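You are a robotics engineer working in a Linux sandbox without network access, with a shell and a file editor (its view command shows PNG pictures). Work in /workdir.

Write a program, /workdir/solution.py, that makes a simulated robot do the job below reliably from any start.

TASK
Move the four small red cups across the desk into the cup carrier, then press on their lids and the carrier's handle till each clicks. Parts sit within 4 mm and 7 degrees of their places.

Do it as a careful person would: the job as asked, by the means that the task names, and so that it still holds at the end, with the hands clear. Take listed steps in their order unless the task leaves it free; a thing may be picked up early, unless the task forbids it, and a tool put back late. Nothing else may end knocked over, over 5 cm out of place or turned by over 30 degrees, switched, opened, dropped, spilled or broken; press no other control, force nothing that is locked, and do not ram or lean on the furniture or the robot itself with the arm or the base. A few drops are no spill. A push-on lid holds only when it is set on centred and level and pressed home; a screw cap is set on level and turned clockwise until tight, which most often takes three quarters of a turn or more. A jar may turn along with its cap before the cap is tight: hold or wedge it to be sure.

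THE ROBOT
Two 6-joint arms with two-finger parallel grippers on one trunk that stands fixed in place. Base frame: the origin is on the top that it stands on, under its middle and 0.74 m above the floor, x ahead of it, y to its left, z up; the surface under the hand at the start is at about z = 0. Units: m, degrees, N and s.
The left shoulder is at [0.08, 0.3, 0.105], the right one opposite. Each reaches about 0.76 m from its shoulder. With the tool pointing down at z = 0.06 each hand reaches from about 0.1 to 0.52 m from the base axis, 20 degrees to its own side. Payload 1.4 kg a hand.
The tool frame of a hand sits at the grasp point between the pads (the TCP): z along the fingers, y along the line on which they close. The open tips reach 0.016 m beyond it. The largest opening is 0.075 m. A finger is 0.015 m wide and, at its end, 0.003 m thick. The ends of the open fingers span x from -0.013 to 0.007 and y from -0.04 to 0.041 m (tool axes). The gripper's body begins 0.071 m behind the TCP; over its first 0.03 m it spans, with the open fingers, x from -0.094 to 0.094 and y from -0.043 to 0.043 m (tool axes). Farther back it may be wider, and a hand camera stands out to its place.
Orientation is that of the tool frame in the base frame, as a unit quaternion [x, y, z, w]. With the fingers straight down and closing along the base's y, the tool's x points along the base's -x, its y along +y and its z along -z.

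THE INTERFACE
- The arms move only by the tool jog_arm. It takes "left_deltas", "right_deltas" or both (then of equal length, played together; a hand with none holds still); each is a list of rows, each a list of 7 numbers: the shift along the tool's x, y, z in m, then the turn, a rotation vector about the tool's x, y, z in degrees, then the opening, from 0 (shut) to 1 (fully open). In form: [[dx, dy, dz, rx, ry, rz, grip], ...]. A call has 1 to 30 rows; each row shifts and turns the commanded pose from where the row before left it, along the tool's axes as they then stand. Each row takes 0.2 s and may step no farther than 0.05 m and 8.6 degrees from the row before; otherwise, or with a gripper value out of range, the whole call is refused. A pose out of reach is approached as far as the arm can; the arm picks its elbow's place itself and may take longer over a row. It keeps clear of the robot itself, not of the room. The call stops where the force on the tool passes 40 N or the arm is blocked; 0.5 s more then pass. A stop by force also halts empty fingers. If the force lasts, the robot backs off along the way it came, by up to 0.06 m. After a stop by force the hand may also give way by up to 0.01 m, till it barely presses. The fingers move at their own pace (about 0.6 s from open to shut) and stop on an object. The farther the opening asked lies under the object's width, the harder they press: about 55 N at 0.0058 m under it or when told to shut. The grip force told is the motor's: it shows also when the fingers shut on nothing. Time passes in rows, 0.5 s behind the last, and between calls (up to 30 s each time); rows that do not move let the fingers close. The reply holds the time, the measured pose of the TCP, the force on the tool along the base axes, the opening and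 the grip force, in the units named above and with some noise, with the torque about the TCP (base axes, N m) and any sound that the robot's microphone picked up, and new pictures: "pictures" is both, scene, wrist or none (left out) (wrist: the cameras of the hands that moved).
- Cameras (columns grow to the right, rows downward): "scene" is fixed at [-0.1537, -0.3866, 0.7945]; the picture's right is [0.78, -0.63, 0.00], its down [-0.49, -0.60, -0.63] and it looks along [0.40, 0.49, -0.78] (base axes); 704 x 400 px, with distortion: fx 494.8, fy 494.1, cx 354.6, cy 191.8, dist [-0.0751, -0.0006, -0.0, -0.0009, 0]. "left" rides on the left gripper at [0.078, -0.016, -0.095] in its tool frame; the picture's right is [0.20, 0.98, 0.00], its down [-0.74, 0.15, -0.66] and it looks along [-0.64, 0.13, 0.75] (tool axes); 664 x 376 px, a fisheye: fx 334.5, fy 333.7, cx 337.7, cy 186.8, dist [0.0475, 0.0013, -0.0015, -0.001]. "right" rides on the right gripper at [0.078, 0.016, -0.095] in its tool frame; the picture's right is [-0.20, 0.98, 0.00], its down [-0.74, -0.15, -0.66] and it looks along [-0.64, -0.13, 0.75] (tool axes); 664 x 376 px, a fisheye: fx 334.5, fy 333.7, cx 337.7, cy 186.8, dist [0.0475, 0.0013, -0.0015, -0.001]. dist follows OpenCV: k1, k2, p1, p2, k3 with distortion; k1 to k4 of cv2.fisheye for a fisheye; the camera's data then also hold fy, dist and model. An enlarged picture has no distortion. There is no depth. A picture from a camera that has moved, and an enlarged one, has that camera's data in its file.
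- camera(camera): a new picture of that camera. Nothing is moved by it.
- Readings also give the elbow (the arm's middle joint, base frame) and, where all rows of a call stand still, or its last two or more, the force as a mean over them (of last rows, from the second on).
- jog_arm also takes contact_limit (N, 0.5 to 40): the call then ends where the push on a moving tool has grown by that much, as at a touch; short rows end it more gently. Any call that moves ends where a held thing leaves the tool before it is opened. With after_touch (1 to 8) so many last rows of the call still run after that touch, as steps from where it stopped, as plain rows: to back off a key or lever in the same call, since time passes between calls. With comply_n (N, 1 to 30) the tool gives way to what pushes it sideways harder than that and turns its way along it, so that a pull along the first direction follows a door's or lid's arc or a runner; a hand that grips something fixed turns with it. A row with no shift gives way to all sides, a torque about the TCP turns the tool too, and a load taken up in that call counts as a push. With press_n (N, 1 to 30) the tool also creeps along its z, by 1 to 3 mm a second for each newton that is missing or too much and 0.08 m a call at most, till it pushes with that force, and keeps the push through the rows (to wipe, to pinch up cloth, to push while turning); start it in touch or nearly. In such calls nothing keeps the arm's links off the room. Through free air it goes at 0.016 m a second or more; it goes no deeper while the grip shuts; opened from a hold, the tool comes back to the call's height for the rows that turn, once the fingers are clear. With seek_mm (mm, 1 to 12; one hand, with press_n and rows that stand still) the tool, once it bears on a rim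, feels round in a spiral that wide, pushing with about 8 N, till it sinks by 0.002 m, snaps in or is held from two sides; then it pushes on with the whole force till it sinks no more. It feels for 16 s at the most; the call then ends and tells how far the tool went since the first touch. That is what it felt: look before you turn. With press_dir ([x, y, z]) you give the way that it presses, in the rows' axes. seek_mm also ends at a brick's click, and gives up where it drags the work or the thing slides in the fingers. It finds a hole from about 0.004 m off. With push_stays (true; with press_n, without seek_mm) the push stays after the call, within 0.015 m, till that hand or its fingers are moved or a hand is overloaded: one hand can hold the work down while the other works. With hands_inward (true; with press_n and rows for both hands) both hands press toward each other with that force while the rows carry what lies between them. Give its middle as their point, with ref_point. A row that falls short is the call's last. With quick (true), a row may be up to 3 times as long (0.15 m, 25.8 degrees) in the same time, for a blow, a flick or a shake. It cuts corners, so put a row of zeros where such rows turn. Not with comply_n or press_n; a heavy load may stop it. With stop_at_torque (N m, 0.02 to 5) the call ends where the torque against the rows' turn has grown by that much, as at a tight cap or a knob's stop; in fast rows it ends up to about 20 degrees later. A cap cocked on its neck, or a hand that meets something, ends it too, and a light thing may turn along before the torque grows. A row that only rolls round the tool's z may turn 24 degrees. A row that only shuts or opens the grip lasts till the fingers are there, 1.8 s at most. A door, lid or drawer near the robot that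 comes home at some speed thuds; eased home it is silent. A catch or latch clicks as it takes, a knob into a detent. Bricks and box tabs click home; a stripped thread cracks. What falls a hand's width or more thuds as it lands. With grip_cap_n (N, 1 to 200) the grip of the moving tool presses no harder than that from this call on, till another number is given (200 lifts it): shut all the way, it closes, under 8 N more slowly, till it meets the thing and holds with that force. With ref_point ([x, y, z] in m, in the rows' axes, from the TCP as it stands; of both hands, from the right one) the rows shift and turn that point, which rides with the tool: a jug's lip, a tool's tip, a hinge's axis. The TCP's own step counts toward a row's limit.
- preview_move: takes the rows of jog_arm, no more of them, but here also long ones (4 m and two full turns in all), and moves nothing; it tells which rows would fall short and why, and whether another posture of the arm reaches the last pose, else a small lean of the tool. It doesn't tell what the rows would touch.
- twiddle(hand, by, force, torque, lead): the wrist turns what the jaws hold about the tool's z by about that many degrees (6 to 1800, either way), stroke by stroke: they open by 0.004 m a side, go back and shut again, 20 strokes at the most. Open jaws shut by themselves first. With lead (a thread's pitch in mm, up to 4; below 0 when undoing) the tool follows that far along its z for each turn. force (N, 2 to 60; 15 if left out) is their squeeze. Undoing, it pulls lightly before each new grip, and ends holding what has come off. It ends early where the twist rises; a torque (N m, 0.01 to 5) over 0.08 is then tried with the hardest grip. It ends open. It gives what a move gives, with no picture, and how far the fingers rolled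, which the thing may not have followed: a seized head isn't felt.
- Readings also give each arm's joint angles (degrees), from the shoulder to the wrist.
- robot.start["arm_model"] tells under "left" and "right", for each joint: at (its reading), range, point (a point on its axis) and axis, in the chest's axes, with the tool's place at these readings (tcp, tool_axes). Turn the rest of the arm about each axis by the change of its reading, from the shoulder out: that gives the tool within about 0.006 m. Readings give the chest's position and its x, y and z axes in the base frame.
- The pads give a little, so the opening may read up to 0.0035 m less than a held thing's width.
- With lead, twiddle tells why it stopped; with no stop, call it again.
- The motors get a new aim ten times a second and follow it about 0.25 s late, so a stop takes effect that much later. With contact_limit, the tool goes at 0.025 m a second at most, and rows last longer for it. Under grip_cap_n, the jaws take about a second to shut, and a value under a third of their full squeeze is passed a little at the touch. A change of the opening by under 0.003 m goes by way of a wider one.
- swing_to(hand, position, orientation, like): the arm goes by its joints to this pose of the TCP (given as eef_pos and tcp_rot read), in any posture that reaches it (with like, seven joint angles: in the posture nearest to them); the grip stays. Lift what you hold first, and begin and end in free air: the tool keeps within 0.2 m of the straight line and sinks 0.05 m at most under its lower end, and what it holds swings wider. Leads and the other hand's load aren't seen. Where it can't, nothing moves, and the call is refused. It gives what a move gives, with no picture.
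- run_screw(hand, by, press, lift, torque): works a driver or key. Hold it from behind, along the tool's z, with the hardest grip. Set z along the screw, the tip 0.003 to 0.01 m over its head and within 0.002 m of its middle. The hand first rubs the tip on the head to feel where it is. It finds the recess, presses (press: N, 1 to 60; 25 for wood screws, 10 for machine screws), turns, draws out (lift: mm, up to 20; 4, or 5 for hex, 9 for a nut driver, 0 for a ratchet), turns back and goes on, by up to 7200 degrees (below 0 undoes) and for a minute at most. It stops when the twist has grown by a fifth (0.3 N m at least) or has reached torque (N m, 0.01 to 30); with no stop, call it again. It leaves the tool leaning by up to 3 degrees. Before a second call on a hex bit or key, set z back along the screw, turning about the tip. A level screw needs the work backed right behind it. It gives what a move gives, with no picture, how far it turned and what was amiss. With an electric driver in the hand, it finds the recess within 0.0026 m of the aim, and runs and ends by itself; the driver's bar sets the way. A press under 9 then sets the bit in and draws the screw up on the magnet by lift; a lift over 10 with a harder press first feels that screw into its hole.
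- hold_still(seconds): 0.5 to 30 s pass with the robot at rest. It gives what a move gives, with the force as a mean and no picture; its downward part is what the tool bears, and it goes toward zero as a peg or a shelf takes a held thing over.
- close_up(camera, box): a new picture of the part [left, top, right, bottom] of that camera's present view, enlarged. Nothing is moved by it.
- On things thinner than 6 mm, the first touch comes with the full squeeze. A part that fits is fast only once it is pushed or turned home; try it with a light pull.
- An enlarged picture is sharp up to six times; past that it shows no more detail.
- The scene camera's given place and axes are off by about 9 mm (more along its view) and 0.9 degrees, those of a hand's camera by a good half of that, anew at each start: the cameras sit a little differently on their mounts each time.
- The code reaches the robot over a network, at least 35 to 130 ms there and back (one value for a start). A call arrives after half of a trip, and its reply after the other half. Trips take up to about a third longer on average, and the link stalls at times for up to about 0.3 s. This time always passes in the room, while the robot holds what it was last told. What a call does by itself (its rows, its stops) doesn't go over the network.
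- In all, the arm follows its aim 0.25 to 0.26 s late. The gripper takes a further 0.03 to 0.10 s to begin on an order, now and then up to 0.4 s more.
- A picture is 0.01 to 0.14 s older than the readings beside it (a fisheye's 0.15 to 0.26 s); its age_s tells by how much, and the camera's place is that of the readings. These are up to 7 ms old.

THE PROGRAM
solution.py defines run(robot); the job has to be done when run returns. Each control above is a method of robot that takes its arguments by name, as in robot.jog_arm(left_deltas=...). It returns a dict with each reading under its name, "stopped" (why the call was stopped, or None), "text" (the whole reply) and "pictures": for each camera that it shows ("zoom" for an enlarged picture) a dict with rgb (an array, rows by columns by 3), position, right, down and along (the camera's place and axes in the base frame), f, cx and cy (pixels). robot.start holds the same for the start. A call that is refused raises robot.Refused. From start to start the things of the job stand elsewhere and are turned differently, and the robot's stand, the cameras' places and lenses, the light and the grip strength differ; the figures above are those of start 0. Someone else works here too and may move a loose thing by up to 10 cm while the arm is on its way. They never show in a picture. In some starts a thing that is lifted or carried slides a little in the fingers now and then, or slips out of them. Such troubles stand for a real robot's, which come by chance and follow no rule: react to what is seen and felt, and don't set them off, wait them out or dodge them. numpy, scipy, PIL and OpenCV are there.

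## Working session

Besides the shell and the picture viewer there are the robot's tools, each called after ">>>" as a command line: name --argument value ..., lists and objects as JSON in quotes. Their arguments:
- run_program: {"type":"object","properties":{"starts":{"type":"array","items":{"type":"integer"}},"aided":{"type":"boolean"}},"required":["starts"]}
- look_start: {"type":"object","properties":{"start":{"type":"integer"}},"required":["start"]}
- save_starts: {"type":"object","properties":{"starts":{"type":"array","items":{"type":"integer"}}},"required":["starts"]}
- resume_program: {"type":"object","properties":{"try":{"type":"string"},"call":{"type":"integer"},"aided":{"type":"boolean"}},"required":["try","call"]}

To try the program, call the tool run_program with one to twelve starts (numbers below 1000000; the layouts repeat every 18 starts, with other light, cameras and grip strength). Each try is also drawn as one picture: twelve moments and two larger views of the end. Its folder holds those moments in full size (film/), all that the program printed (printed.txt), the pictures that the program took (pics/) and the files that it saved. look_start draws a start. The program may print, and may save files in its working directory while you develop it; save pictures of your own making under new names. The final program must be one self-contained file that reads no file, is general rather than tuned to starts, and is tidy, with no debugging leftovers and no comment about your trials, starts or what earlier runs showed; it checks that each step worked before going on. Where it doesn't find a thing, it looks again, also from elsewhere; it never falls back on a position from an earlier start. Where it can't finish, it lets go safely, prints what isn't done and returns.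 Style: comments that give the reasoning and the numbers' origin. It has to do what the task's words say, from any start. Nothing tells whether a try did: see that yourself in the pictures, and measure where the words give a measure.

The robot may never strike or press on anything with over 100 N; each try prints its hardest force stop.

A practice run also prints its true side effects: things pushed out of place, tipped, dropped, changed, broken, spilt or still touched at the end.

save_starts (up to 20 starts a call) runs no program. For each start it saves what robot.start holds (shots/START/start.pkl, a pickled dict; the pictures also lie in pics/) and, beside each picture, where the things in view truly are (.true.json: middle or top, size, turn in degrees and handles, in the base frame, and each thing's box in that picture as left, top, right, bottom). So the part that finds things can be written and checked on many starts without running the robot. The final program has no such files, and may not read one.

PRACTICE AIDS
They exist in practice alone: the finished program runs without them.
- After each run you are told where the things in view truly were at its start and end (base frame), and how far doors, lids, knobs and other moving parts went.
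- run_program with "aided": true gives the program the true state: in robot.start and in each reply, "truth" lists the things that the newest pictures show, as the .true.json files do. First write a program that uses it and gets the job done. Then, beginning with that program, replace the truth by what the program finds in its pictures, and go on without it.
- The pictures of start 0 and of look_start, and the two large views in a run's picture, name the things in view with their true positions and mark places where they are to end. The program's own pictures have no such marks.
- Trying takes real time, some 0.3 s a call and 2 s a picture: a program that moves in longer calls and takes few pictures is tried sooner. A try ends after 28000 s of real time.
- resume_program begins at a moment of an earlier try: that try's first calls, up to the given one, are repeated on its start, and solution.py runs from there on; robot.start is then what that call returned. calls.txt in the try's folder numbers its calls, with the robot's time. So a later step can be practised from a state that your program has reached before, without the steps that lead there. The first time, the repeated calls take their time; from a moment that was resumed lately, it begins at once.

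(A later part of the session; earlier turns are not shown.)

```bash
cd /workdir/dev; cat src/60_job.py
```

```text
# ----------------------------------------------------------------------------------------- job

class Job:
    high = 0.18                                # the fingertips pass over the handle, the tallest thing
    patience = 20                              # setbacks before the job is given up
    tries = 4                                  # misses at a seat before the part is grasped anew

    def __init__(self, robot):
        self.robot, self.desk = robot, Desk()
        self.left, self.right = Arm(robot, 'left'), Arm(robot, 'right')
        self.arm = self.left                   # the arm at work; the other one waits at its side
        self.origin, self.seat = None, None    # where its load comes from, and where it is to go
        self.misses = 0                        # how often that load has not gone in
        self.visits = []                       # which arm went for a thing, and where

    # Looking about.

    def lookout(self, bearing, aside=0, radius=0.18):
        """A high pose from where the camera sees outward; the bearing counts toward the other arm."""
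        way = -DEG if self.arm is self.left else DEG
        p = self.arm.base + radius * turn(bearing * way * Z) @ X + self.high * Z
        return Pose(p, pointing((bearing + aside) * way, 10 * DEG))

    def go(self, goal):
        self.arm.move(*self.desk.route(self.arm, goal))

    def park(self):
        self.go(self.lookout(-25, radius=0.22))

    def use(self, arm):
        """Makes this the arm at work."""
        if arm is not self.arm:
            self.park()
            self.arm = arm
        if not arm.awake:
            self.wake()

    def wake(self):
        """Looks round, and calibrates the camera by its fingers and the joints by the carrier."""
        arm, desk, snapshots, sightings = self.arm, self.desk, [], []
        for bearing in (-20, 10, 40) if arm is self.left else (-10, 20, 50):
            self.go(self.lookout(bearing))
            arm.wait(1)
            snapshots.append(arm.snapshot())
        arm.calibrate(snapshots)
        seen = place = self.find_carrier()
        # Sightings from far and near, and with the hand turned, tell the joints' errors apart.
        snapshots.insert(0, arm.snapshot())
        for aside in (-35, 35):
            self.go(self.vantage(seen(desk.carrier.height * Z), self.high, aside))
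            snapshots.append(arm.snapshot())
        # The arms' readings differ by a centimetre or two; much more means that the carrier was moved.
        known = desk.at is not None and length((seen.p - desk.at.p)[:2]) < 0.04
        for snapshot in snapshots[:1] + snapshots[:0:-1]:
            view = arm.view(snapshot)
            found = view.fit(desk.carrier, place, (0.01, 0.01, 0.01, 0.03, 0.03, 0.04), 0.022)
            if found.support > desk.carrier.support and found.seen > 0.3:
                sightings.append((snapshot, view.pose.inverse() @ found))
                place = arm.anchor(sightings, desk.at if known else seen, known)
        if not sightings:
            raise Setback('the carrier is not where it was')
        desk.at = place
        desk.home = desk.at.p if desk.home is None else desk.home
        for snapshot in snapshots[1:]:
            desk.note_all(arm.view(snapshot))
        arm.awake = True

    def find_carrier(self):
        """The carrier's pose as seen from here, or else from one lookout after another."""
        desk = self.desk
        yaws = np.arange(-45, 45, 6) * DEG + (heading(desk.at.R[:, 0]) if desk.at else 0)
        for place in (None, (20,), (45,), (65,), (40, 0, 0.26), (10, 0, 0.26)):
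            if place:
                self.go(self.lookout(*place))
            view = self.arm.view()
            # A wrist that is off by 4 degrees makes it seem 0.018 m higher or lower.
            for rise in (0, -0.018, 0.018):
                for pose in view.find(desk.carrier, (0.1, 0.52, -0.2, 0.42), MAT + rise, yaws):
                    # The plate looks the same every quarter turn; only the slot tells which way it lies.
                    slot = grid((-0.0055, 0.0055), (0,), (desk.carrier.height,))
                    quarters = [pose, pose @ Pose(R=turn(np.pi / 2 * Z))][:1 if desk.at else 2]
                    return max(quarters, key=lambda quarter: view.cues_at(quarter(slot))[:, DARK].sum())
        raise Failed('the carrier was not found')

    def track(self, view, search):
        """Measures the carrier anew; tells whether it was about where it had been."""
        desk = self.desk
        seen = view.fit(desk.carrier, desk.at, (0.006, 0.006, 0.005, 0.012, 0.012, 0.025), search)
        if seen.support > 0.45:
            desk.at = seen
        return seen.support > 0.45

    def survey(self):
        """Lifts both hands over everything, parks the right one, and finds the things of the job."""
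        for arm in (self.left, self.right):
            arm.move(arm.pose.moved((self.high - arm.pose.p[2]) * Z - 0.02 * X))
        self.arm = self.right
        self.use(self.left)
        self.glance()
        # The tall things must be known before a hand goes low.
        self.look_for(CUP)
        self.look_for(HANDLE)

    def glance(self):
        """Adds what the fixed camera shows; the carrier in its picture tells how far off it sits."""
        desk, picture = self.desk, self.robot.start['pictures']['scene']
        corners = View(picture, camera_pose(picture)).pixels(grid(desk.area[:2], desk.area[2:], (0, 0.1)))
        size = picture['rgb'].shape[1::-1]
        box = np.r_[np.clip(corners.min(0), 0, size), np.clip(corners.max(0), 0, size)]
        picture = self.robot.close_up(camera='scene', box=[int(side) for side in box])['pictures']['zoom']
        view = View(picture, camera_pose(picture))
        seen = view.fit(desk.carrier, desk.at, (0.02, 0.02, 0.015, 0.012, 0.012, 0.02), 0.045)
        if seen.support > 0.55:
            view.pose = desk.at @ seen.inverse() @ view.pose
            desk.note_all(view, trusted=False)

    def look_for(self, shape):
        """Looks from one place after another, until a loose thing is known for each of the shape's seats."""
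        left, right, desk = self.left, self.right, self.desk
        # The last ones look across, at what stands close to the arm's foot or in the hand's shadow.
        places = [(left, 40), (left, 0), (left, 70), (left, -35), (right, 50), (right, 15), (right, 80),
                  (left, -30, 80, 0.25), (left, 30, -80, 0.25), (left, 35, 70, 0.3)]
        for arm, *place in places:
            if not desk.lacks(shape):
                return
            self.use(arm)
            self.go(self.lookout(*place))
            desk.note_all(arm.view())
            if desk.lacks(shape):
                self.glance()
        if not desk.loose[shape]:
            raise Failed(f'no loose {shape.name} was found')

    def vantage(self, point, height, aside=0):
        """A pose at this height from where the point shows in the free part of the picture."""
        arm, poses = self.arm, []
        yaw = arm.bearing(point) + aside * DEG
        for back in np.arange(0, 0.2, 0.008):
            pose = Pose(point * (1, 1, 0) - back * turn(yaw * Z) @ X + height * Z, pointing(yaw, 10 * DEG))
            if poses and length((pose.p - arm.base)[:2]) < 0.17:
                break
            with suppress(Setback):
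                poses.append(arm.reachable(pose)[0])
                # The picture begins 9 degrees off the tool's z axis, and the fingers begin at 35.
                if swing(Z, unit((poses[-1].inverse()(point) - arm.mount.p) * (1, 0, 1)))[1] < -24 * DEG:
                    break
        if not poses:
            raise Setback(f'the {arm.side} hand cannot look at {point.round(3)}')
        return poses[-1]

    def look_at(self, point, height, aside=0):
        """The view of a point from this height, or from as much higher as keeps the hand 0.015 m clear."""
        for level in np.arange(height, max(height, self.high) + 0.01, 0.015):
            pose = self.vantage(point, level, aside)
            if self.desk.clearance(pose(self.arm.cloud(self.arm.gap))) > 0.015:
                break
        self.go(pose)
        return self.arm.view()

    def sits(self, view, seat):
        """Whether the view shows the seat's part at its place, to within the task's 4 mm and 7 degrees."""
        place = self.desk.at @ Pose(seat.place)
        seen = view.fit(seat.shape, place, [0.003] * 3 + [0.06] * 3, 0.004)
        # A bare rim has nearly a lid's outline, but not its colour.
        return (seen.support > 0.45 and length(seen.p - place.p) < 0.004 and length(seen.less(place)[3:]) < 7 * DEG
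                and (seat.shape is not LID or view.coloured(LID, seen)))

    def review(self):
        """Looks down on the carrier, and corrects the list of what sits in it or has fallen on it."""
        desk, seats = self.desk, self.desk.carrier.seats
        height = self.high + 0.03 + 0.02 * (self.arm.load is HANDLE)
        view = self.look_at(desk.at(0.065 * Z), height)
        if not self.track(view, 0.014):
            desk.at = self.find_carrier()
            view = self.look_at(desk.at(0.065 * Z), height)
            self.track(view, 0.014)
        if self.arm.load:
            return
        # A part that had been seated counts as gone only if it fails to show from other sides too.
        shown = {seat for seat in seats if self.sits(view, seat)}
        for aside in (-35, 35):
            # Under a lid a cup hardly shows.
            shown |= {cup for cup, lid in zip(seats[:4], seats[4:]) if lid in shown}
            if doubtful := [seat for seat in seats if seat.filled and seat not in shown]:
                view = self.look_at(desk.at(0.065 * Z), height, aside)
                self.track(view, 0.014)
                shown |= {seat for seat in doubtful if self.sits(view, seat)}
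        # Only a click fills a seat for a lid or the handle.
        for seat in seats[4:]:
            seat.filled &= seat in shown
        plate, fallen = around(desk.at.p, desk.carrier.radius), []
        if desk.carrier.empty(LID) and not desk.carrier.empty(CUP):
            fallen = desk.note(view, LID, plate, desk.at.p[2] + CUP.height)
        # A cup needs no click, and may be hidden by a lid that has fallen on it.
        for seat in seats[:4]:
            seat.filled = seat in shown or bool(fallen)
        desk.note_all(view)
        if desk.lacks(CUP):
            desk.note(view, CUP, plate, desk.at.p[2] + desk.carrier.height)

    # Taking.

    def choose(self, shape):
        """Which arm takes which loose thing to which seat."""
        desk, seats, options = self.desk, self.desk.carrier.empty(shape), []
        # The left arm reaches every seat. It fills the far holes first, so that it never reaches over a cup,
        # and leaves the lids near the right arm for last.
        away = self.left.base if shape is CUP else self.right.base
        far = max(seats, key=lambda seat: length(desk.at(seat.place) - away))
        near = min(seats, key=lambda seat: length(desk.at(seat.place) - self.right.base))
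        for thing in desk.loose[shape]:
            # Each visit in vain makes another thing or the other arm likelier; changing arms costs about as much.
            left, right = (next(desk.grasps(arm, thing, seat), [np.inf])[0] + 2 * (arm is self.right)
                           + 2 * sum(other is arm and length(place - thing.p) < 0.03 for other, place in self.visits)
                           for arm, seat in ((self.left, far), (self.right, near)))
            # What has fallen on the carrier goes first; then the right arm, which reaches only the nearer seats.
            haste = 50 * (thing.p[2] > desk.carrier.height)
            if right < left:
                options.append((right - haste - 10 - 10 * (left == np.inf), self.right, thing, near))
            elif left < np.inf:
                options.append((left - haste + 10 * length(thing.p - self.left.base), self.left, thing, far))
        if not options:
            desk.loose[shape] = []
            raise Setback(f'no {shape.name} is within reach')
        _, arm, thing, seat = min(options, key=lambda option: option[0])
        self.visits.append((arm, thing.p))
        return arm, thing, seat

    def fetch(self, shape):
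        """Chooses a loose thing, looks at it from close by, and picks it up."""
        desk = self.desk
        if not desk.loose[shape]:
            self.look_for(shape)
        arm, thing, self.seat = self.choose(shape)
        self.use(arm)
        view = self.look_at(thing(shape.height / 2 * Z), max(thing.p[2], MAT) + shape.height + 0.06)
        desk.forget(shape, thing.p)
        found = desk.note(view, shape, around(thing.p, 0.03), thing.p[2])
        desk.note_all(view)
        if not found:
            desk.vacant.append(thing.p)
            raise Setback(f'a {shape.name} is not where it was')
        for _, hold in desk.grasps(arm, found[0], self.seat):
            if arm.can_follow(leeway(gripping_frame(shape, found[0]) @ hold)):
                return self.take(shape, found[0], hold)
        raise Setback(f"a {shape.name} is out of the {arm.side} hand's reach")

    def follow(self, shape, thing, search):
        """The thing's pose in a new picture."""
        now = self.arm.view().fit(shape, thing, (0.006, 0.006, 0.004, 0.04, 0.04, 0.04), search)
        if now.support < 0.55 * shape.support:
            self.desk.forget(shape, thing.p)
            raise Setback(f'a {shape.name} is not where it was')
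        return now

    def take(self, shape, thing, hold):
        """Brings the open fingers down round the thing in steps, looking before each, and lifts it."""
        arm = self.arm
        over = shape.height + 0.019 - hold.p[2]                    # the rise that puts the tips at its top
        self.desk.tried.append(gripping_frame(shape, thing) @ hold)
        self.go((gripping_frame(shape, thing) @ hold).moved((over + 0.025) * Z))
        thing = self.follow(shape, thing, 0.014)
        arm.settle((gripping_frame(shape, thing) @ hold).moved((over + 0.005) * Z), 0.002)
        thing = self.follow(shape, thing, 0.008)
        # The tips stay off the desk while the hand is centred: there they would stick.
        lift = 0.006 * Z * (shape is LID)
        for _ in range(2):
            arm.settle((gripping_frame(shape, thing) @ hold).moved(lift), 0.0014)
            thing = self.follow(shape, thing, 0.005)
            grasp = gripping_frame(shape, thing) @ hold
            if length((grasp.p + lift - arm.pose.p) * (1, 1, 0.5)) < 0.0026:
                break
        if shape is LID:
            arm.move(grasp.moved(-0.0045 * Z), step=0.006, touch=True)
        arm.held = arm.pose.inverse() @ gripping_frame(shape, thing)
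        if shape is not HANDLE:                # a round thing's y axis is taken along the closing line
            arm.held.R = arm.held.R @ turn((heading(arm.held.R[1]) - np.pi / 2) * Z)
        self.origin = arm.pose @ arm.held
        # Under 8 N the fingers close slowly, and do not flick what the first of them meets.
        arm.fingers(0, grip_cap_n=CUP.squeeze)
        arm.fingers(0, grip_cap_n=shape.squeeze)
        self.desk.forget(shape, thing.p)
        if not shape.gaps[0] < arm.gap < shape.gaps[1]:
            raise Setback(f'the fingers did not close on the {shape.name}')
        arm.load = shape
        arm.move(arm.pose.moved(0.028 * Z), step=0.012)
        # If it does not sit as it was meant to, it is set down again at once.
        meant, self.misses = arm.held, self.tries
        self.inspect()
        if shape is not HANDLE and length(arm.held.less(meant)[:5] / (0.008, 0.008, 0.008, 0.2, 0.2)) > 1:
            raise Setback(f'the {shape.name} slid in the fingers')
        self.misses = 0

    def inspect(self, sunk=0.0):
        """Measures how the load sits in the fingers; returns the view, with the load masked."""
        arm, shape = self.arm, self.arm.load
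        snapshot = arm.snapshot()
        view, tool = arm.view(snapshot, loaded=False), arm.pose
        # Between flat pads it stays centred; it can slide along them and swing about the closing line.
        # A lid can also ride up one of them.
        spread = (0.003, 0.002, 0.003, 0.06 if shape is LID else 0.02, 0.06, 0.02)
        model = Squeezed(shape, arm.gap, sunk)
        seen = view.fit(model, tool @ arm.held, spread, 0.005, tool.R)
        if seen.support < 0.65:
            guesses = [(tool @ Pose(R=turn(angle * DEG * Y)) @ arm.held).moved(slide * Z)
                       for angle, slide in grid(range(-30, 31, 6), (-0.016, 0, 0.016))]
            fits = [view.fit(model, guess, spread, 0.012, tool.R) for guess in (seen, *guesses)]
            seen = view.fit(model, max(fits, key=lambda fit: fit.merit), spread, 0, tool.R)
        if seen.support < 0.45 or shape is LID and abs(seen.R[:, 2] @ tool.R[:, 1]) > np.sin(8 * DEG):
            self.misses += 2
            raise Setback(f'the {shape.name} does not sit in the fingers as it should')
        arm.held = tool.inverse() @ seen
        return arm.view(snapshot)

    # Placing.

    def carry(self, rise):
        """The tool pose at which the load stands square over its seat, turned no more than needed."""
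        arm = self.arm
        # Should the pictures mislead, later tries feel round the seat by about the width of its chamfer.
        aside = 0.0018 * turn(self.misses * np.pi / 2 * Z) @ X * (self.misses > 1)
        place, load = self.desk.at @ Pose(self.seat.place + aside + rise * Z), arm.pose @ arm.held
        if arm.load is HANDLE:
            axes = place.R @ turn(np.pi * Z * (place.R[:, 0] @ load.R[:, 0] < 0))
        else:
            axes = turn(swing(load.R[:, 2], place.R[:, 2])) @ load.R
        return Pose(place.p, axes) @ arm.held.inverse()

    def offset(self):
        """Where the load's foot is, from its seat."""
        return self.desk.at.inverse()(self.arm.pose(self.arm.held.p)) - self.seat.place

    def approach(self):
        """Like carry at the seat, with the hand turned about a round load to where it has most room."""
        arm, place, level = self.arm, self.desk.at(self.seat.place), self.carry(0)
        options, cloud = [], arm.cloud(arm.gap + 0.012, loaded=False)
        for aside in () if arm.load is HANDLE else np.arange(-45, 46, 15):
            spin = turn((arm.bearing(place) + aside * DEG - heading(-level.R[:, 0])) * Z)
            tool = Pose(place + spin @ (level.p - place), spin @ level.R)
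            if arm.solve(tool.moved((arm.load.entry + 0.008) * Z)) is not None:
                options.append((abs(aside) / 30 - 1000 * min(self.desk.clearance(tool(cloud), place), 0.012), tool))
        return min(options, key=lambda option: option[0])[1] if options else level

    def align(self):
        """Brings the load's foot down over its seat in stages, looking before each."""
        arm, entry, stages = self.arm, self.arm.load.entry, self.arm.load.stages
        self.go(self.approach().moved((entry + stages[0]) * Z))
        for count in range(1, len(stages) + 4):
            # Lower down, the shadows in the cup would be taken for a lid's own edges.
            view = self.inspect() if arm.load is not LID or count == 1 else arm.view()
            if not self.track(view, 0.014 if count == 1 else 0.005):
                raise Setback('the carrier is not where it was')
            last = count >= len(stages) - 1
            aim = self.carry(entry + stages[min(count, len(stages) - 1)])
            miss = aim(arm.held.p) - arm.pose(arm.held.p)
            # The joints stick and slip by 0.3 degrees, or 1.3 mm: less than that cannot be made up for.
            if last and length(miss[:2]) < 0.0013 and abs(miss[2]) < 0.008:
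                break
            arm.settle(aim, 0.0008 if last else 0.0014, arm.held.p)

    def astray(self):
        """Whether the load has been driven aside, as it is where it rides on the edge of its seat."""
        return length(self.offset()[:2]) > 0.005

    def enter(self):
        """Lowers the handle's tab into its slot, pushing with 10 N at the most; tells whether it went in."""
        for depth in (0.006, 0.009, 0.012, 0.016, 0.017):
            self.arm.move(self.carry(HANDLE.entry - depth), step=0.005, touch=True)
            if self.astray() or self.offset()[2] < HANDLE.entry - 0.005:
                return not self.astray()
        return False

    def lower(self):
        """Lowers a cup into its hole, and on to just over the floor; tells whether it got there."""
        # A cup that is caught slides in the fingers at 3 N, which is lost in the friction: only the camera tells.
        for rise, step in ((CUP.entry - 0.009, 0.005), (0.003, 0.008)):
            self.arm.move(self.carry(rise), step=step)
            self.track(self.inspect(sunk=CUP.entry - rise), 0.004)
            if self.astray() or self.offset()[2] > rise + 0.007:
                return False
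        return True

    def press(self):
        """Presses the load home, harder each time up to about 20 N; tells whether it clicked."""
        arm, clicks = self.arm, self.arm.clicks
        try:
            for depth in (0, 0.008, 0.016, 0.026):
                if arm.clicks == clicks and arm.force[2] < 25 and not self.astray():
                    arm.move(self.carry(-depth), step=0.012 if depth else 0.005, touch=True)
            arm.move(arm.pose)                 # takes the push off, or the hand would lunge when it lets go
        except Setback:
            if arm.clicks == clicks:
                raise
        return arm.clicks > clicks

    def let_go(self, height):
        """Opens the fingers a little, rises to this height, and only there opens them wide."""
        arm = self.arm
        arm.load = None
        # A last step of only a few millimetres would not be made, so it is made at once.
        gap = arm.gap + 0.013 if arm.gap < 0.057 else arm.opening
        if arm.grip < 1:
            arm.fingers(gap)
        if arm.pose.p[2] < height - 0.01:
            arm.move(arm.pose.moved((height - arm.pose.p[2]) * Z), step=0.015)
        if arm.grip < 1:
            arm.fingers(arm.opening)

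    def put(self):
        """Brings the load home, lets go of it, and checks that it stays."""
        shape, seat = self.arm.load, self.seat
        self.align()
        if not (self.lower() if shape is CUP else (shape is LID or self.enter()) and self.press()):
            self.misses += 1
            raise Setback(f'the {shape.name} did not go home')
        seat.filled = True
        self.let_go(self.desk.at(seat.place)[2] + shape.height + 0.04)
        view = self.arm.view()
        if not (self.track(view, 0.006) and self.sits(view, seat)):
            raise Setback(f'the {shape.name} is not seen in its seat')

    def put_back(self):
        """Sets the load down where it was taken from."""
        arm, shape = self.arm, self.arm.load
        self.go((self.origin @ arm.held.inverse()).moved(0.035 * Z))
        with suppress(Setback):
            self.inspect()
        tool = self.origin @ arm.held.inverse()
        arm.settle(tool.moved(0.022 * Z), 0.001, arm.held.p)
        arm.move(tool.moved(-0.003 * Z), step=0.008, touch=True)
        arm.move(arm.pose)
        self.desk.loose[shape].append(self.origin)
        self.let_go(self.high)

    # The whole job.

    def recover(self):
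        """Gets the hand clear after a setback, and finds out how things stand."""
        arm, desk = self.arm, self.desk
        arm.wait(4)                            # fingers that have lost their load shut meanwhile
        if arm.load:
            arm.move(arm.pose.moved(max(arm.load.entry + 0.03 - self.offset()[2], 0.02) * Z), step=0.012)
            # A new grasp may do better; the handle has only the one, and stands badly by itself.
            if self.misses < self.tries or arm.load is HANDLE:
                return self.track(arm.view(), 0.014) or self.review()
            self.put_back()
        self.let_go(self.high)
        if arm.awake:
            desk.note_all(arm.view())
            self.review()
        for seat in desk.carrier.empty()[:1]:
            self.look_for(seat.shape)

    def work(self):
        """Fills the seats in the task's order, and looks them all over at the end."""
        carrier = self.desk.carrier
        while carrier.empty():
            if not self.arm.load:
                self.fetch(carrier.empty()[0].shape)
            self.put()
            if not carrier.empty():
                self.review()

    def persist(self):
        """Works on through setbacks; returns why it gave up, or None."""
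        for setbacks in range(self.patience):
            try:
                if not self.left.awake:
                    self.survey()
                elif setbacks:
                    self.recover()
                return self.work()
            except Failed as failure:
                return failure
            except Exception as setback:       # a refused call or a fit that breaks down is a setback too
                reason = setback
                print(f'Trying again: {setback}.')
        return reason

    def withdraw(self):
        """Leaves the hand empty and clear of the work."""
        for _ in range(3):
            try:
                if self.arm.load:
                    self.put_back()
                self.let_go(self.high)
                return self.park()
            except Exception as setback:
                print(f'While withdrawing: {setback}.')


def run(robot):
    job = Job(robot)
    reason = job.persist()
    job.withdraw()
    names = [seat.shape.name for seat in job.desk.carrier.empty()]
    if reason:
        print(f'Not done, since {reason}. Not in place: {", ".join(names) or "none known"}.')
    else:
        print('Done: the four cups are in the carrier, and their lids and the handle have clicked home.')
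```

```bash
cd /workdir/dev; cat debug.py; cat lg.sh; cat sm.py; grep -n '!!' ../runs/029_start90/log.txt ../runs/029_start126/log.txt ../runs/029_start119/log.txt ../runs/029_start92/log.txt; ls ../runs/029_start90
```

```text
# ---- development wrapper ----
import pickle as _pk, traceback as _tb, sys as _sys, time as _time
_f = open('log.txt', 'w'); _V = []; _N = [0]; _JOB = []; _CALLS = []
def _fmt(x): return str(np.round(x, 1).tolist()).replace(' ', '') if isinstance(x, np.ndarray) else str(x)
def P(*a): print(*map(_fmt, a), file=_f, flush=True)
def _who(n=2):
    out = []; f = _sys._getframe(n)
    while f and len(out) < 2:
        nm = f.f_code.co_name
        if nm[0] not in '_<' and nm not in ('jog', 'snapshot', 'run', 'wait', 'best'): out.append(nm)
        f = f.f_back
    return '<'.join(out)
class _Proxy:
    def __init__(s, r): s._r = r; s.start = r.start; s.Refused = r.Refused
    def __getattr__(s, name):
        def _call(**k):
            r = getattr(s._r, name)(**k); _N[0] += 1; _CALLS.append((name, k, {a: b for a, b in r.items() if a != 'pictures'}))
            side = 'right' if 'right_deltas' in k or k.get('camera') == 'right' else 'left'
            extra = [l for l in r['text'].split('\n') if l and not l.startswith(('left_', 'right_', 'chest', 'time', 'left joints', 'right joints'))]
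            if name == 'jog_arm':
                P(f'#{_N[0]}', r['time'], side[0], _who(), f'n{len(k[side + "_deltas"])}', np.array(r[side + '_eef_pos']) * 1e3, 'F', np.array(r[side + '_contact_force']), 'gap %.1f %.0fN' % (r[side + '_finger_gap'] * 1e3, r[side + '_gripper_force']),
                  *[f'{a}={b}' for a, b in k.items() if not a.endswith(('deltas', 'dir'))], r['stopped'] or '', *extra)
            elif name not in ('camera', 'close_up'): P(f'#{_N[0]}', name, *extra)
            return r
        return _call
_vi = View.__init__
def _init(s, picture, pose):
    _vi(s, picture, pose); s.n = _N[0]; s.pic = picture; s.fits = []; _flush(); _V.append(s)
View.__init__ = _init
_fit = View.fit
def _myfit(s, shape, guess, spread, search=0.0, axes=np.eye(3)):
    p = _fit(s, shape, guess, spread, search, axes); w = _who()
    if not w.startswith('find') or p.support > shape.support:
        P(f'   v{s.n}', w, getattr(shape, 'name', 0) or (f'held{shape.scale[1]:.3f}' if hasattr(shape, 'scale') else 'fingers'), p.p * 1e3, 'd', (p.p - guess.p) * 1e3, 'tilt', swing(Z, p.R[:, 2])[:2] / DEG, 'yaw %.1f' % (heading(p.R[:, 0]) / DEG), 'sup %.2f/%.2f seen %.2f' % (p.support, p.merit, p.seen), 'sd', p.spread[:3] * 1e3)
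        Pn, Nn, Cn = s.outline(shape, p); off, sc, found, shown = s.edges(Pn, Nn, Cn, 2)
        s.fits.append((type(shape).__name__, p.p, p.R, s.pixels(Pn)[shown], (found & (np.abs(off) < 1))[shown], guess.p, guess.R))
    return p
View.fit = _myfit
_DUMP = []
def _flush():
    while _V:
        v = _V.pop(0)
        if not v.fits and (not v.n or v.pic is _JOB[0].robot.start['pictures']['scene']): continue
        _DUMP.append(dict(n=v.n, pic={k: x for k, x in v.pic.items() if k != 'rgb'}, jpg=cv2.imencode('.png', v.pic['rgb'])[1], p=v.pose.p, R=v.pose.R, fits=v.fits, hidden=np.packbits(v.cues[..., HIDDEN] > 0)))
_mv = Arm.move
def _move(s, *c, **k):
    _mv(s, *c, **k); e = c[-1]
    _f.seek(_f.tell() - 1); P(' err', (s.pose.p - e.p) * 1e3, 'rot', turn_vector(s.pose.R @ e.R.T) / DEG, *(['off', _JOB[0].offset() * 1e3] if s.load and length(_JOB[0].offset()) < 0.05 else []))
Arm.move = _move
_nd = Arm.nudge
def _nudge(s, e, J):
    _nd(s, e, J); _f.seek(_f.tell() - 1); P(' e', length(e[:2]).round(1), length(e).round(1), 'went', s.went / DEG)
Arm.nudge = _nudge
def _sb(s, *a):
    Exception.__init__(s, *a)
    if _who().split('<')[0] != 'reachable' or 'route' not in _who(): P('!!', *a, _who())
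Setback.__init__ = _sb
_ji = Job.__init__
def _jinit(s, robot): _ji(s, robot); _JOB.append(s)
Job.__init__ = _jinit
_run = run
def run(robot):
    t = _time.process_time()
    try: _run(_Proxy(robot))
    except BaseException: P(*[l.strip() for l in _tb.format_exc().splitlines() if not l.startswith('    ')][-5:]); print(_tb.format_exc().splitlines()[-1])
    finally:
        _flush(); _pk.dump(_DUMP, open('views.pkl', 'wb')); _pk.dump(({a: b for a, b in robot.start.items() if a != 'pictures'}, _CALLS), open('calls.pkl', 'wb'))
        for a in (_JOB[0].left, _JOB[0].right): P(a.side, 'bend', a.bend / DEG, 'offset', a.offset * 1e3, 'mount', a.mount.p * 1e3, 'clicks', a.clicks, 'fric', a.friction)
        P('cpu', round(_time.process_time() - t), 'calls', _N[0])
_print = print
def print(*a, **k):
    e = _sys.exc_info()[1]
    if e is not None and not isinstance(e, Setback): P('!! EXC', *[l.strip() for l in _tb.format_exc().splitlines() if not l.startswith('    ')][-5:])
    _print(*a, **k)
#!/bin/bash
# lg.sh run:start from to [all]  (call numbers); of the fits of a held part only the best is shown
d=$(ls -d /workdir/runs/$(printf %03d ${1%%:*})_start${1##*:})
python3 - $d/log.txt $2 $3 "$4" <<'PY'
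import sys,re
n=0; best=None
def flush():
    global best
    if best: print(best[1]+(' (%d)'%best[3]))
    best=None
for l in open(sys.argv[1]):
    l=re.sub(r' sd \[.*','',l.rstrip())[:200]
    m=re.match(r'#(\d+)|   v(\d+)',l)
    if m: n=int(m.group(1) or m.group(2))
    if not int(sys.argv[2])<=n<=int(sys.argv[3]): continue
    if 'find<note' in l and not sys.argv[4]: continue
    if re.search(r' held[01]',l):
        merit=float(re.search(r'sup \S+/(\S+)',l).group(1))
        if best and best[2]!=n: flush()
        c=best[3]+1 if best else 1
        best=(merit,l,n,c) if not best or merit>best[0] else (*best[:3],c)
        continue
    flush(); print(l)
flush()
PY
# summary of runs: python3 sm.py 19
import sys,glob,re
for d in sorted(glob.glob('/workdir/runs/%03d_*'%int(sys.argv[1]))):
    L=open(d+'/log.txt').read().split('\n'); last=''
    print('==',d[14:],'nudges',sum('nudge<' in l for l in L),'snaps',sum('snap' in l for l in L),L[-2])
    for l in L:
        if l.startswith('#'): last=' '.join(l.split()[:3])
        if l.startswith('!!') or 'File' in l or re.search('heard: (?!snap)',l) or 'stopped' in l or 'reach' in l: print('  ',last if l[0]!='#' else '',l[:230])
    print('  ',' | '.join(l[l.index('bend'):] for l in L if ' bend ' in l))
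../runs/029_start90/log.txt:353:!! the right hand cannot reach [ 0.138 -0.168  0.021] reachable<move
../runs/029_start90/log.txt:388:!! the right hand cannot reach [ 0.141 -0.167  0.022] reachable<move
../runs/029_start126/log.txt:288:!! the right hand cannot reach [ 0.14  -0.169  0.022] reachable<move
../runs/029_start126/log.txt:322:!! the right hand cannot reach [ 0.137 -0.168  0.021] reachable<move
../runs/029_start119/log.txt:259:!! the right hand did not get where it was sent move<go
../runs/029_start119/log.txt:261:!! the lid slipped out of the fingers recover<persist
../runs/029_start119/log.txt:350:!! the right hand cannot reach [ 0.186 -0.196  0.032] reachable<settle
../runs/029_start92/log.txt:94:!! the cup did not go home put<work
calls.pkl
calls.txt
film
film.png
log.txt
pics
printed.txt
solution.py
views.pkl
```

```bash
cd /workdir/dev; sed -n 325,420p ../runs/029_start90/log.txt | cut -c1-210 | grep -v 'find<note'; echo ------; sed -n 235,275p ../runs/029_start119/log.txt | cut -c1-250| grep -v 'find<note'; echo ...; sed -n 335,375p ../runs/029_start119/log.txt | cut -c1-210| grep -v 'find<note'
```

```text
#164 294.9 r move<press n2 [235.9,-0.1,99.2] F [-0.3,-1.5,4.3] gap 61.2 27N  err [-0.0,0.1,0.0] rot [-0.1,-0.1,0.0] off [0.5,0.3,-0.7]
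#165 296.3 r fingers<let_go n3 [235.8,-0.1,99.1] F [1.0,0.6,2.0] gap 75.0 0N 
#166 297.9 r move<let_go n5 [236.1,0.0,134.9] F [-2.2,-5.0,-4.1] gap 75.0 0N  err [0.1,0.1,-2.3] rot [-0.0,-0.0,0.1]
   v167 track<put carrier [277.4,43.3,10.6] d [-0.3,-1.0,-0.6] tilt [-0.1,0.3] yaw 89.9 sup 0.76/0.45 seen 0.90 sd [0.2,0.2,0.2]
   v167 sits<put lid [235.3,1.7,83.6] d [0.7,1.3,-0.7] tilt [0.1,-0.3] yaw 89.9 sup 0.84/0.51 seen 1.00 sd [0.3,0.3,0.5]
#168 301.9 r move<go n12 [149.8,-156.9,160.3] F [-0.1,3.7,2.9] gap 75.0 0N  err [0.9,1.4,2.3] rot [0.3,-0.2,0.3]
#170 preview_move right hand would fall short: row 2, 3, 4, 5 (row 2: the arm would meet the robot's body; short by 0.02 m and 0.0 degrees; no clear posture reaches the last pose from here; it does with the too
#171 preview_move right hand would fall short: row 2, 3 (row 2: the arm would meet the robot's body; short by 0.015 m and 0.0 degrees; another posture of the arm reaches the last pose)
#172 preview_move right hand would fall short: row 2, 3, 4 (row 2: the arm would meet the robot's body; short by 0.016 m and 0.0 degrees; another posture of the arm reaches the last pose)
#173 preview_move right hand would fall short: row 2, 3, 4 (row 2: the arm would meet the robot's body; short by 0.015 m and 0.0 degrees; another posture of the arm reaches the last pose)
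#174 preview_move right hand would fall short: row 2, 3, 4, 5 (row 2: the arm would meet the robot's body; short by 0.041 m and 0.0 degrees; no clear posture reaches the last pose from here; it does with the to
#175 preview_move right hand would fall short: row 2, 3, 4, 5 (row 2: the arm would meet the robot's body; short by 0.022 m and 0.0 degrees; no clear posture reaches the last pose from here; it does with the to
#176 preview_move right hand would fall short: row 2, 3 (row 2: the arm would meet the robot's body; short by 0.015 m and 0.0 degrees; another posture of the arm reaches the last pose)
#177 preview_move right hand would fall short: row 2 (row 2: the arm would meet the robot's body; short by 0.012 m and 0.0 degrees; another posture of the arm reaches the last pose)
#178 preview_move right hand would fall short: row 2, 4, 5 (row 2: the arm would meet the robot's body; short by 0.02 m and 0.0 degrees; no clear posture reaches the last pose from here; it does with the tool t
#179 preview_move every row is in reach
#180 309.8 r move<go n15 [143.1,-170.1,58.7] F [0.3,-0.5,3.0] gap 75.0 0N  err [-2.5,-3.0,-2.0] rot [-0.2,0.4,0.3]
   v181 follow<take lid [145.1,-165.1,6.8] d [-0.3,0.5,3.3] tilt [-1.8,-7.8] yaw 0.4 sup 0.91/0.53 seen 1.00 sd [0.4,0.1,0.4]
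#182 311.4 r move<settle n4 [142.3,-168.1,44.9] F [0.9,1.8,2.8] gap 75.0 0N  err [-1.4,-0.4,1.4] rot [-0.2,0.4,0.2]
   v183 follow<take lid [145.4,-165.9,6.4] d [0.4,-0.8,-0.4] tilt [-0.2,-11.4] yaw 0.5 sup 0.99/0.79 seen 1.00 sd [0.3,0.1,0.3]
#184 313.0 r move<settle n4 [142.1,-169.1,29.0] F [3.1,2.2,1.9] gap 75.0 0N  err [-1.0,-0.1,0.3] rot [-0.4,0.2,0.1]
   v185 follow<take lid [144.8,-166.0,6.8] d [-0.6,-0.1,0.4] tilt [0.0,-11.4] yaw 0.5 sup 0.95/0.74 seen 1.00 sd [0.3,0.1,0.2]
!! the right hand cannot reach [ 0.138 -0.168  0.021] reachable<move
#186 314.6 r recover<persist n4 [142.3,-168.3,28.7] F [1.3,3.7,2.9] gap 75.0 0N 
#187 318.3 r move<let_go n15 [142.2,-168.0,176.2] F [1.6,-2.1,-5.0] gap 75.0 0N  err [-0.0,-0.3,-1.1] rot [0.5,-0.2,0.1]
#189 324.6 r move<go n13 [244.7,-17.9,208.0] F [-4.8,-4.4,-6.5] gap 75.0 0N  err [0.9,-0.5,1.4] rot [0.0,-0.8,-0.4]
   v190 track<review carrier [277.1,44.1,11.4] d [-0.3,0.9,0.8] tilt [0.2,0.3] yaw 90.0 sup 0.80/0.51 seen 0.88 sd [0.2,0.3,0.2]
   v190 sits<review cup [319.6,0.3,15.4] d [-0.7,-0.7,0.9] tilt [-0.2,0.2] yaw 90.0 sup 0.66/0.55 seen 1.00 sd [1.0,0.7,0.8]
   v190 sits<review cup [234.3,0.0,19.5] d [0.2,-1.0,4.6] tilt [0.6,-1.0] yaw 90.0 sup 0.55/0.32 seen 0.50 sd [1.9,1.6,0.9]
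   v190 sits<review cup [320.4,86.7,15.5] d [0.2,-0.5,0.7] tilt [0.2,-0.3] yaw 90.0 sup 0.64/0.49 seen 1.00 sd [1.1,1.3,1.0]
   v190 sits<review cup [234.1,86.5,15.8] d [0.1,-0.7,0.6] tilt [0.1,0.1] yaw 90.0 sup 0.65/0.54 seen 0.95 sd [0.6,1.2,0.8]
   v190 sits<review lid [325.4,0.8,88.5] d [4.8,-0.0,4.0] tilt [-2.4,-0.7] yaw 90.0 sup 0.26/0.17 seen 1.00 sd [1.6,1.3,1.9]
   v190 sits<review lid [235.3,2.5,83.6] d [0.9,1.7,-1.4] tilt [-1.2,-0.7] yaw 90.0 sup 0.81/0.51 seen 0.80 sd [0.3,0.5,0.9]
   v190 sits<review lid [325.3,87.8,88.0] d [4.7,0.8,3.2] tilt [-3.9,1.0] yaw 90.1 sup 0.24/0.18 seen 1.00 sd [1.3,2.0,2.2]
   v190 sits<review lid [238.7,89.6,87.8] d [4.3,2.6,2.6] tilt [-3.5,-0.4] yaw 90.0 sup 0.27/0.20 seen 0.89 sd [0.5,2.1,2.3]
   v190 sits<review handle [276.6,44.4,30.2] d [-0.6,0.3,-0.2] tilt [-1.1,-1.6] yaw 89.7 sup 0.05/0.04 seen 1.00 sd [2.4,2.6,2.6]
#191 331.6 r move<go n13 [149.6,-168.2,157.5] F [0.4,-0.4,3.1] gap 75.0 0N  err [-0.3,-2.9,-0.4] rot [-0.5,0.3,0.1]
#193 preview_move right hand would fall short: row 2, 3, 4 (row 2: the arm would meet the robot's body; short by 0.012 m and 0.0 degrees; another posture of the arm reaches the last pose)
#194 preview_move right hand would fall short: row 2, 3, 4 (row 2: the arm would meet the robot's body; short by 0.012 m and 0.0 degrees; another posture of the arm reaches the last pose)
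#195 preview_move every row is in reach
#196 341.1 r move<go n27 [148.5,-164.0,62.9] F [0.3,0.6,2.1] gap 75.0 0N  err [-0.5,-0.6,0.3] rot [-0.1,0.1,0.5]
   v197 follow<take lid [142.3,-164.7,5.2] d [-2.1,0.5,-0.3] tilt [-0.4,-10.7] yaw 0.3 sup 0.95/0.69 seen 1.00 sd [0.2,0.3,0.4]
#198 342.9 r move<settle n5 [146.1,-164.5,43.2] F [3.8,1.9,2.4] gap 75.0 0N  err [0.4,-0.2,0.6] rot [0.3,-0.2,0.1]
   v199 follow<take lid [142.8,-164.6,6.3] d [0.5,0.2,1.1] tilt [0.2,-11.6] yaw 0.3 sup 0.94/0.75 seen 1.00 sd [0.2,0.3,0.3]
#200 344.5 r move<settle n4 [145.7,-163.9,30.2] F [2.4,0.9,3.1] gap 75.0 0N  err [-0.2,0.5,0.7] rot [0.2,0.1,-0.3]
   v201 follow<take lid [142.4,-164.5,6.5] d [-0.4,0.0,0.2] tilt [0.2,-11.9] yaw 0.3 sup 0.91/0.66 seen 1.00 sd [0.2,0.3,0.3]
!! the right hand cannot reach [ 0.141 -0.167  0.022] reachable<move
#202 346.2 r recover<persist n4 [145.7,-164.0,29.9] F [2.3,0.5,2.6] gap 75.0 0N 
#203 349.8 r move<let_go n15 [145.3,-163.5,175.4] F [1.1,-3.5,-5.1] gap 75.0 0N  err [-0.5,-0.2,-2.0] rot [-0.5,-0.1,0.2]
#205 358.6 r move<go n25 [245.0,-18.4,205.8] F [-4.5,-6.0,-6.8] gap 75.0 0N  err [1.0,-1.3,-0.8] rot [-0.3,-0.3,0.1]
   v206 track<review carrier [277.4,43.6,10.7] d [0.3,-0.5,-0.7] tilt [0.3,0.3] yaw 89.6 sup 0.80/0.52 seen 0.89 sd [0.2,0.3,0.2]
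   v206 sits<review cup [319.5,-0.5,14.6] d [-0.8,-0.7,0.8] tilt [-0.0,0.3] yaw 89.6 sup 0.65/0.52 seen 1.00 sd [1.1,0.8,0.8]
   v206 sits<review cup [233.4,0.3,14.4] d [-0.6,-0.5,0.2] tilt [1.1,-0.6] yaw 89.6 sup 0.60/0.34 seen 0.50 sd [1.9,1.4,1.1]
   v206 sits<review cup [320.7,85.9,15.0] d [-0.1,-0.4,0.8] tilt [0.4,-0.2] yaw 89.6 sup 0.68/0.49 seen 1.00 sd [1.1,1.2,1.0]
   v206 sits<review cup [234.8,86.2,15.2] d [0.1,-0.8,0.6] tilt [0.1,0.1] yaw 89.6 sup 0.65/0.54 seen 0.95 sd [0.6,1.2,0.8]
   v206 sits<review lid [325.6,-0.1,86.0] d [5.1,0.1,2.2] tilt [-2.5,1.6] yaw 89.6 sup 0.28/0.19 seen 1.00 sd [1.5,1.2,1.8]
   v206 sits<review lid [235.1,2.0,83.1] d [0.8,1.6,-1.1] tilt [-0.5,-0.4] yaw 89.6 sup 0.71/0.41 seen 0.81 sd [0.3,0.5,0.9]
   v206 sits<review lid [325.7,86.7,87.4] d [4.6,0.7,3.1] tilt [-3.2,1.6] yaw 89.6 sup 0.23/0.19 seen 1.00 sd [1.3,2.0,2.2]
   v206 sits<review lid [239.2,89.4,87.3] d [4.2,2.8,2.7] tilt [-3.4,-0.6] yaw 89.6 sup 0.28/0.20 seen 0.89 sd [0.5,2.1,2.3]
   v206 sits<review handle [277.2,44.4,30.2] d [-0.3,0.9,0.5] tilt [-1.9,-0.5] yaw 90.3 sup 0.08/0.04 seen 1.00 sd [2.3,2.4,2.5]
#207 366.0 r move<go n13 [143.0,-164.9,158.1] F [0.1,0.9,2.8] gap 75.0 0N  err [-3.0,1.4,0.2] rot [-0.1,0.3,0.0]
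#209 preview_move right hand would fall short: row 2, 3, 4, 5 (row 2: the arm would meet the robot's body; short by 0.016 m and 0.0 degrees; another posture of the arm reaches the last pose)
#210 preview_move right hand would fall short: row 2, 3, 4 (row 2: the arm would meet the robot's body; short by 0.016 m and 0.0 degrees; another posture of the arm reaches the last pose)
#211 preview_move right hand would fall short: row 2 (row 2: the arm would meet the robot's body; short by 0.005 m and 0.0 degrees; another posture of the arm reaches the last pose)
#212 preview_move right hand would fall short: row 2, 3, 4 (row 2: the arm would meet the robot's body; short by 0.012 m and 0.0 degrees; another posture of the arm reaches the last pose)
#213 preview_move right hand would fall short: row 2, 3, 4 (row 2: the arm would meet the robot's body; short by 0.02 m and 0.0 degrees; another posture of the arm reaches the last pose)
#214 preview_move right hand would fall short: row 2, 3, 4 (row 2: the arm would meet the robot's body; short by 0.013 m and 0.0 degrees; another posture of the arm reaches the last pose)
------
#148 247.8 r move<go n24 [373.5,-188.9,84.6] F [-1.5,-0.2,2.4] gap 74.9 0N  err [-2.0,-1.8,-2.4] rot [-0.2,0.3,0.2]
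#150 preview_move every row is in reach
#151 252.9 r move<go n8 [381.9,-182.0,68.3] F [-0.2,-1.2,2.5] gap 74.9 0N  err [0.6,-1.3,-0.7] rot [-0.2,0.2,-0.5]
   v152 follow<take lid [383.1,-186.0,8.8] d [-0.3,1.1,0.4] tilt [-0.3,0.3] yaw -0.0 sup 0.99/0.84 seen 1.00 sd [0.3,0.2,0.4]
#153 254.6 r move<settle n5 [379.9,-179.5,49.1] F [0.4,-0.7,3.8] gap 74.9 0N  err [-1.2,0.1,-0.4] rot [0.1,-0.5,0.0]
   v154 follow<take lid [382.6,-185.8,8.7] d [-0.5,0.2,-0.1] tilt [-0.1,0.2] yaw -0.0 sup 0.99/0.85 seen 1.00 sd [0.3,0.2,0.3]
#155 256.1 r move<settle n4 [380.9,-181.1,35.0] F [-0.1,0.8,2.8] gap 74.9 0N  err [-0.3,-0.0,-0.1] rot [-0.2,-0.0,0.3]
   v156 follow<take lid [382.6,-186.3,8.7] d [-0.0,-0.4,0.0] tilt [-0.2,0.1] yaw -0.0 sup 0.99/0.86 seen 1.00 sd [0.3,0.1,0.2]
#157 257.7 r move<take n4 [380.2,-181.1,29.2] F [-1.5,1.2,6.4] gap 74.9 0N  err [-0.9,0.3,4.6] rot [-0.1,0.3,0.2]
#158 259.8 r fingers<take n3 [381.4,-181.6,29.0] F [-1.3,1.8,7.3] gap 61.9 5N grip_cap_n=6 
#159 261.0 r fingers<take n3 [381.6,-181.8,29.0] F [-1.0,1.3,7.6] gap 61.2 31N grip_cap_n=30 
#160 262.6 r move<take n5 [381.7,-181.9,54.9] F [0.7,0.8,-3.0] gap 61.2 31N  err [0.2,-0.1,-2.1] rot [-0.2,0.5,-0.0]
   v161 inspect<take held1.000 [382.5,-187.0,35.0] d [-2.0,-0.5,0.7] tilt [0.4,1.3] yaw 34.5 sup 0.97/0.87 seen 0.77 sd [0.3,0.1,0.4]
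#162 266.4 r move<go n16 [291.6,-6.6,140.9] F [3.7,5.0,3.1] gap 29.5 0N stopped in row 16 (right hand): the held thing left the tool; the commanded pose is now the measured one heard: thud stopped in row 16 (right hand): the held thing left the tool;
!! the right hand did not get where it was sent move<go
#163 267.8 r recover<persist n4 [292.0,-7.1,140.5] F [1.3,3.5,2.0] gap 0.0 41N 
!! the lid slipped out of the fingers recover<persist
#164 269.2 r recover<persist n4 [292.0,-7.2,140.5] F [2.1,2.3,1.2] gap 0.0 41N 
#165 270.5 r fingers<let_go n3 [292.1,-7.3,140.5] F [1.3,3.0,2.0] gap 13.0 0N 
#166 272.3 r move<let_go n6 [291.1,-9.4,182.8] F [-5.4,-6.0,-5.2] gap 13.0 0N  err [-0.9,-2.1,1.7] rot [0.2,-0.2,-0.0]
#167 273.9 r fingers<let_go n3 [290.6,-9.6,182.9] F [-2.5,-4.1,-2.2] gap 74.9 0N 
#169 277.8 r move<go n5 [280.0,-3.8,210.7] F [-3.8,-7.0,-6.9] gap 74.9 0N  err [-0.2,-2.1,0.3] rot [-0.1,0.2,0.6]
   v170 track<review carrier [325.8,42.7,11.0] d [-1.2,0.8,1.0] tilt [0.1,0.3] yaw 90.4 sup 0.87/0.56 seen 0.91 sd [0.2,0.2,0.2]
   v170 sits<review cup [369.0,-0.3,14.8] d [-0.3,-0.2,0.6] tilt [0.2,0.0] yaw 90.4 sup 0.64/0.52 seen 1.00 sd [1.1,0.7,0.8]
   v170 sits<review cup [282.9,-0.6,14.9] d [-0.1,0.1,0.2] tilt [0.2,0.5] yaw 90.4 sup 0.78/0.70 seen 0.65 sd [1.1,0.8,0.8]
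   v170 sits<review cup [368.6,86.0,15.2] d [-0.1,-0.1,0.8] tilt [0.6,-0.1] yaw 90.4 sup 0.65/0.46 seen 1.00 sd [1.2,1.3,1.0]
   v170 sits<review cup [281.9,84.7,15.7] d [-0.5,-0.8,0.9] tilt [0.4,0.5] yaw 90.4 sup 0.62/0.55 seen 0.94 sd [0.7,1.2,0.8]
...
#209 360.6 r move<let_go n5 [277.4,7.5,139.1] F [-5.3,-5.7,-4.6] gap 74.9 0N  err [-0.6,-1.0,-2.4] rot [-0.4,0.3,0.1]
   v210 track<put carrier [326.1,42.9,10.8] d [-0.7,-1.6,-0.6] tilt [0.0,0.4] yaw 90.3 sup 0.77/0.45 seen 0.90 sd [0.2,0.2,0.2]
   v210 sits<put lid [284.7,1.3,82.4] d [1.0,1.7,-2.2] tilt [-0.6,1.6] yaw 90.3 sup 0.63/0.44 seen 1.00 sd [0.3,0.4,0.5]
#211 365.6 r move<go n15 [194.7,-186.6,144.4] F [1.6,2.4,3.3] gap 74.9 0N  err [-1.1,-0.2,-0.8] rot [-0.1,0.2,0.0]
#213 preview_move every row is in reach
#214 371.4 r move<go n17 [186.3,-186.8,66.9] F [-0.1,0.2,3.1] gap 74.9 0N  err [-1.8,-0.7,0.1] rot [0.1,0.4,-0.1]
   v215 follow<take lid [193.1,-195.4,7.2] d [0.1,-0.6,0.1] tilt [-0.1,-7.7] yaw 0.0 sup 0.99/0.55 seen 1.00 sd [0.4,0.1,0.4]
#216 373.1 r move<settle n5 [186.1,-185.7,48.4] F [4.2,1.5,2.3] gap 74.9 0N  err [0.3,0.2,0.8] rot [0.1,0.1,-0.0]
   v217 follow<take lid [193.0,-195.6,6.9] d [-0.1,-0.2,-0.3] tilt [-0.2,-10.6] yaw 0.0 sup 0.97/0.75 seen 1.00 sd [0.3,0.1,0.3]
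!! the right hand cannot reach [ 0.186 -0.196  0.032] reachable<settle
#218 374.6 r recover<persist n4 [186.3,-185.5,48.4] F [2.9,1.1,2.9] gap 74.9 0N 
#219 377.8 r move<let_go n13 [185.0,-185.4,178.6] F [1.2,-3.5,-4.5] gap 74.9 0N  err [-0.9,0.5,-2.4] rot [0.0,-0.3,0.2]
#221 383.1 r move<go n16 [279.6,-2.2,210.9] F [-4.4,-7.8,-6.5] gap 74.9 0N  err [-0.2,-1.3,0.4] rot [-0.1,-0.2,-0.6]
   v222 track<review carrier [325.4,41.9,11.1] d [-0.7,-1.0,0.3] tilt [0.0,0.2] yaw 90.5 sup 0.80/0.52 seen 0.90 sd [0.2,0.2,0.2]
   v222 sits<review cup [368.3,-1.0,15.1] d [-0.5,-0.2,0.6] tilt [0.0,0.1] yaw 90.5 sup 0.64/0.53 seen 1.00 sd [1.1,0.7,0.8]
   v222 sits<review cup [282.1,-1.0,19.4] d [-0.5,0.5,4.7] tilt [1.9,-1.2] yaw 90.5 sup 0.55/0.34 seen 0.57 sd [1.9,1.1,1.0]
   v222 sits<review cup [368.0,84.8,15.2] d [-0.1,-0.5,0.7] tilt [0.2,-0.2] yaw 90.5 sup 0.64/0.50 seen 1.00 sd [1.1,1.3,1.0]
   v222 sits<review cup [281.7,84.8,15.1] d [-0.3,0.2,0.3] tilt [0.5,0.3] yaw 90.5 sup 0.63/0.50 seen 0.95 sd [0.7,1.3,0.9]
   v222 sits<review lid [373.3,-2.4,85.3] d [4.3,-1.5,0.9] tilt [-2.4,5.8] yaw 90.5 sup 0.26/0.20 seen 1.00 sd [1.7,1.2,2.1]
   v222 sits<review lid [283.9,0.2,83.5] d [1.1,1.8,-1.2] tilt [0.1,0.2] yaw 90.5 sup 0.79/0.61 seen 0.82 sd [0.3,0.4,0.8]
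   v222 sits<review lid [373.1,85.8,87.7] d [4.8,0.5,3.2] tilt [-3.6,1.6] yaw 90.5 sup 0.29/0.21 seen 1.00 sd [1.4,1.9,2.2]
   v222 sits<review lid [286.6,87.1,87.2] d [4.4,2.5,2.4] tilt [-3.6,-0.6] yaw 90.4 sup 0.29/0.21 seen 0.89 sd [0.6,2.0,2.4]
   v222 sits<review handle [323.9,43.2,30.3] d [-1.6,1.3,0.2] tilt [-2.3,-2.4] yaw 90.9 sup 0.02/0.02 seen 1.00 sd [2.6,2.6,2.7]
#223 391.2 r move<go n24 [257.5,-393.3,177.3] F [4.1,0.7,2.8] gap 74.9 0N  err [2.6,1.5,-2.0] rot [0.3,0.6,0.4]
#224 397.8 l move<go n29 [328.1,-98.7,82.1] F [-3.8,7.0,-1.9] gap 74.9 0N  err [-5.0,-1.9,0.6] rot [-0.3,0.4,-0.3]
#226 preview_move every row is in reach
```

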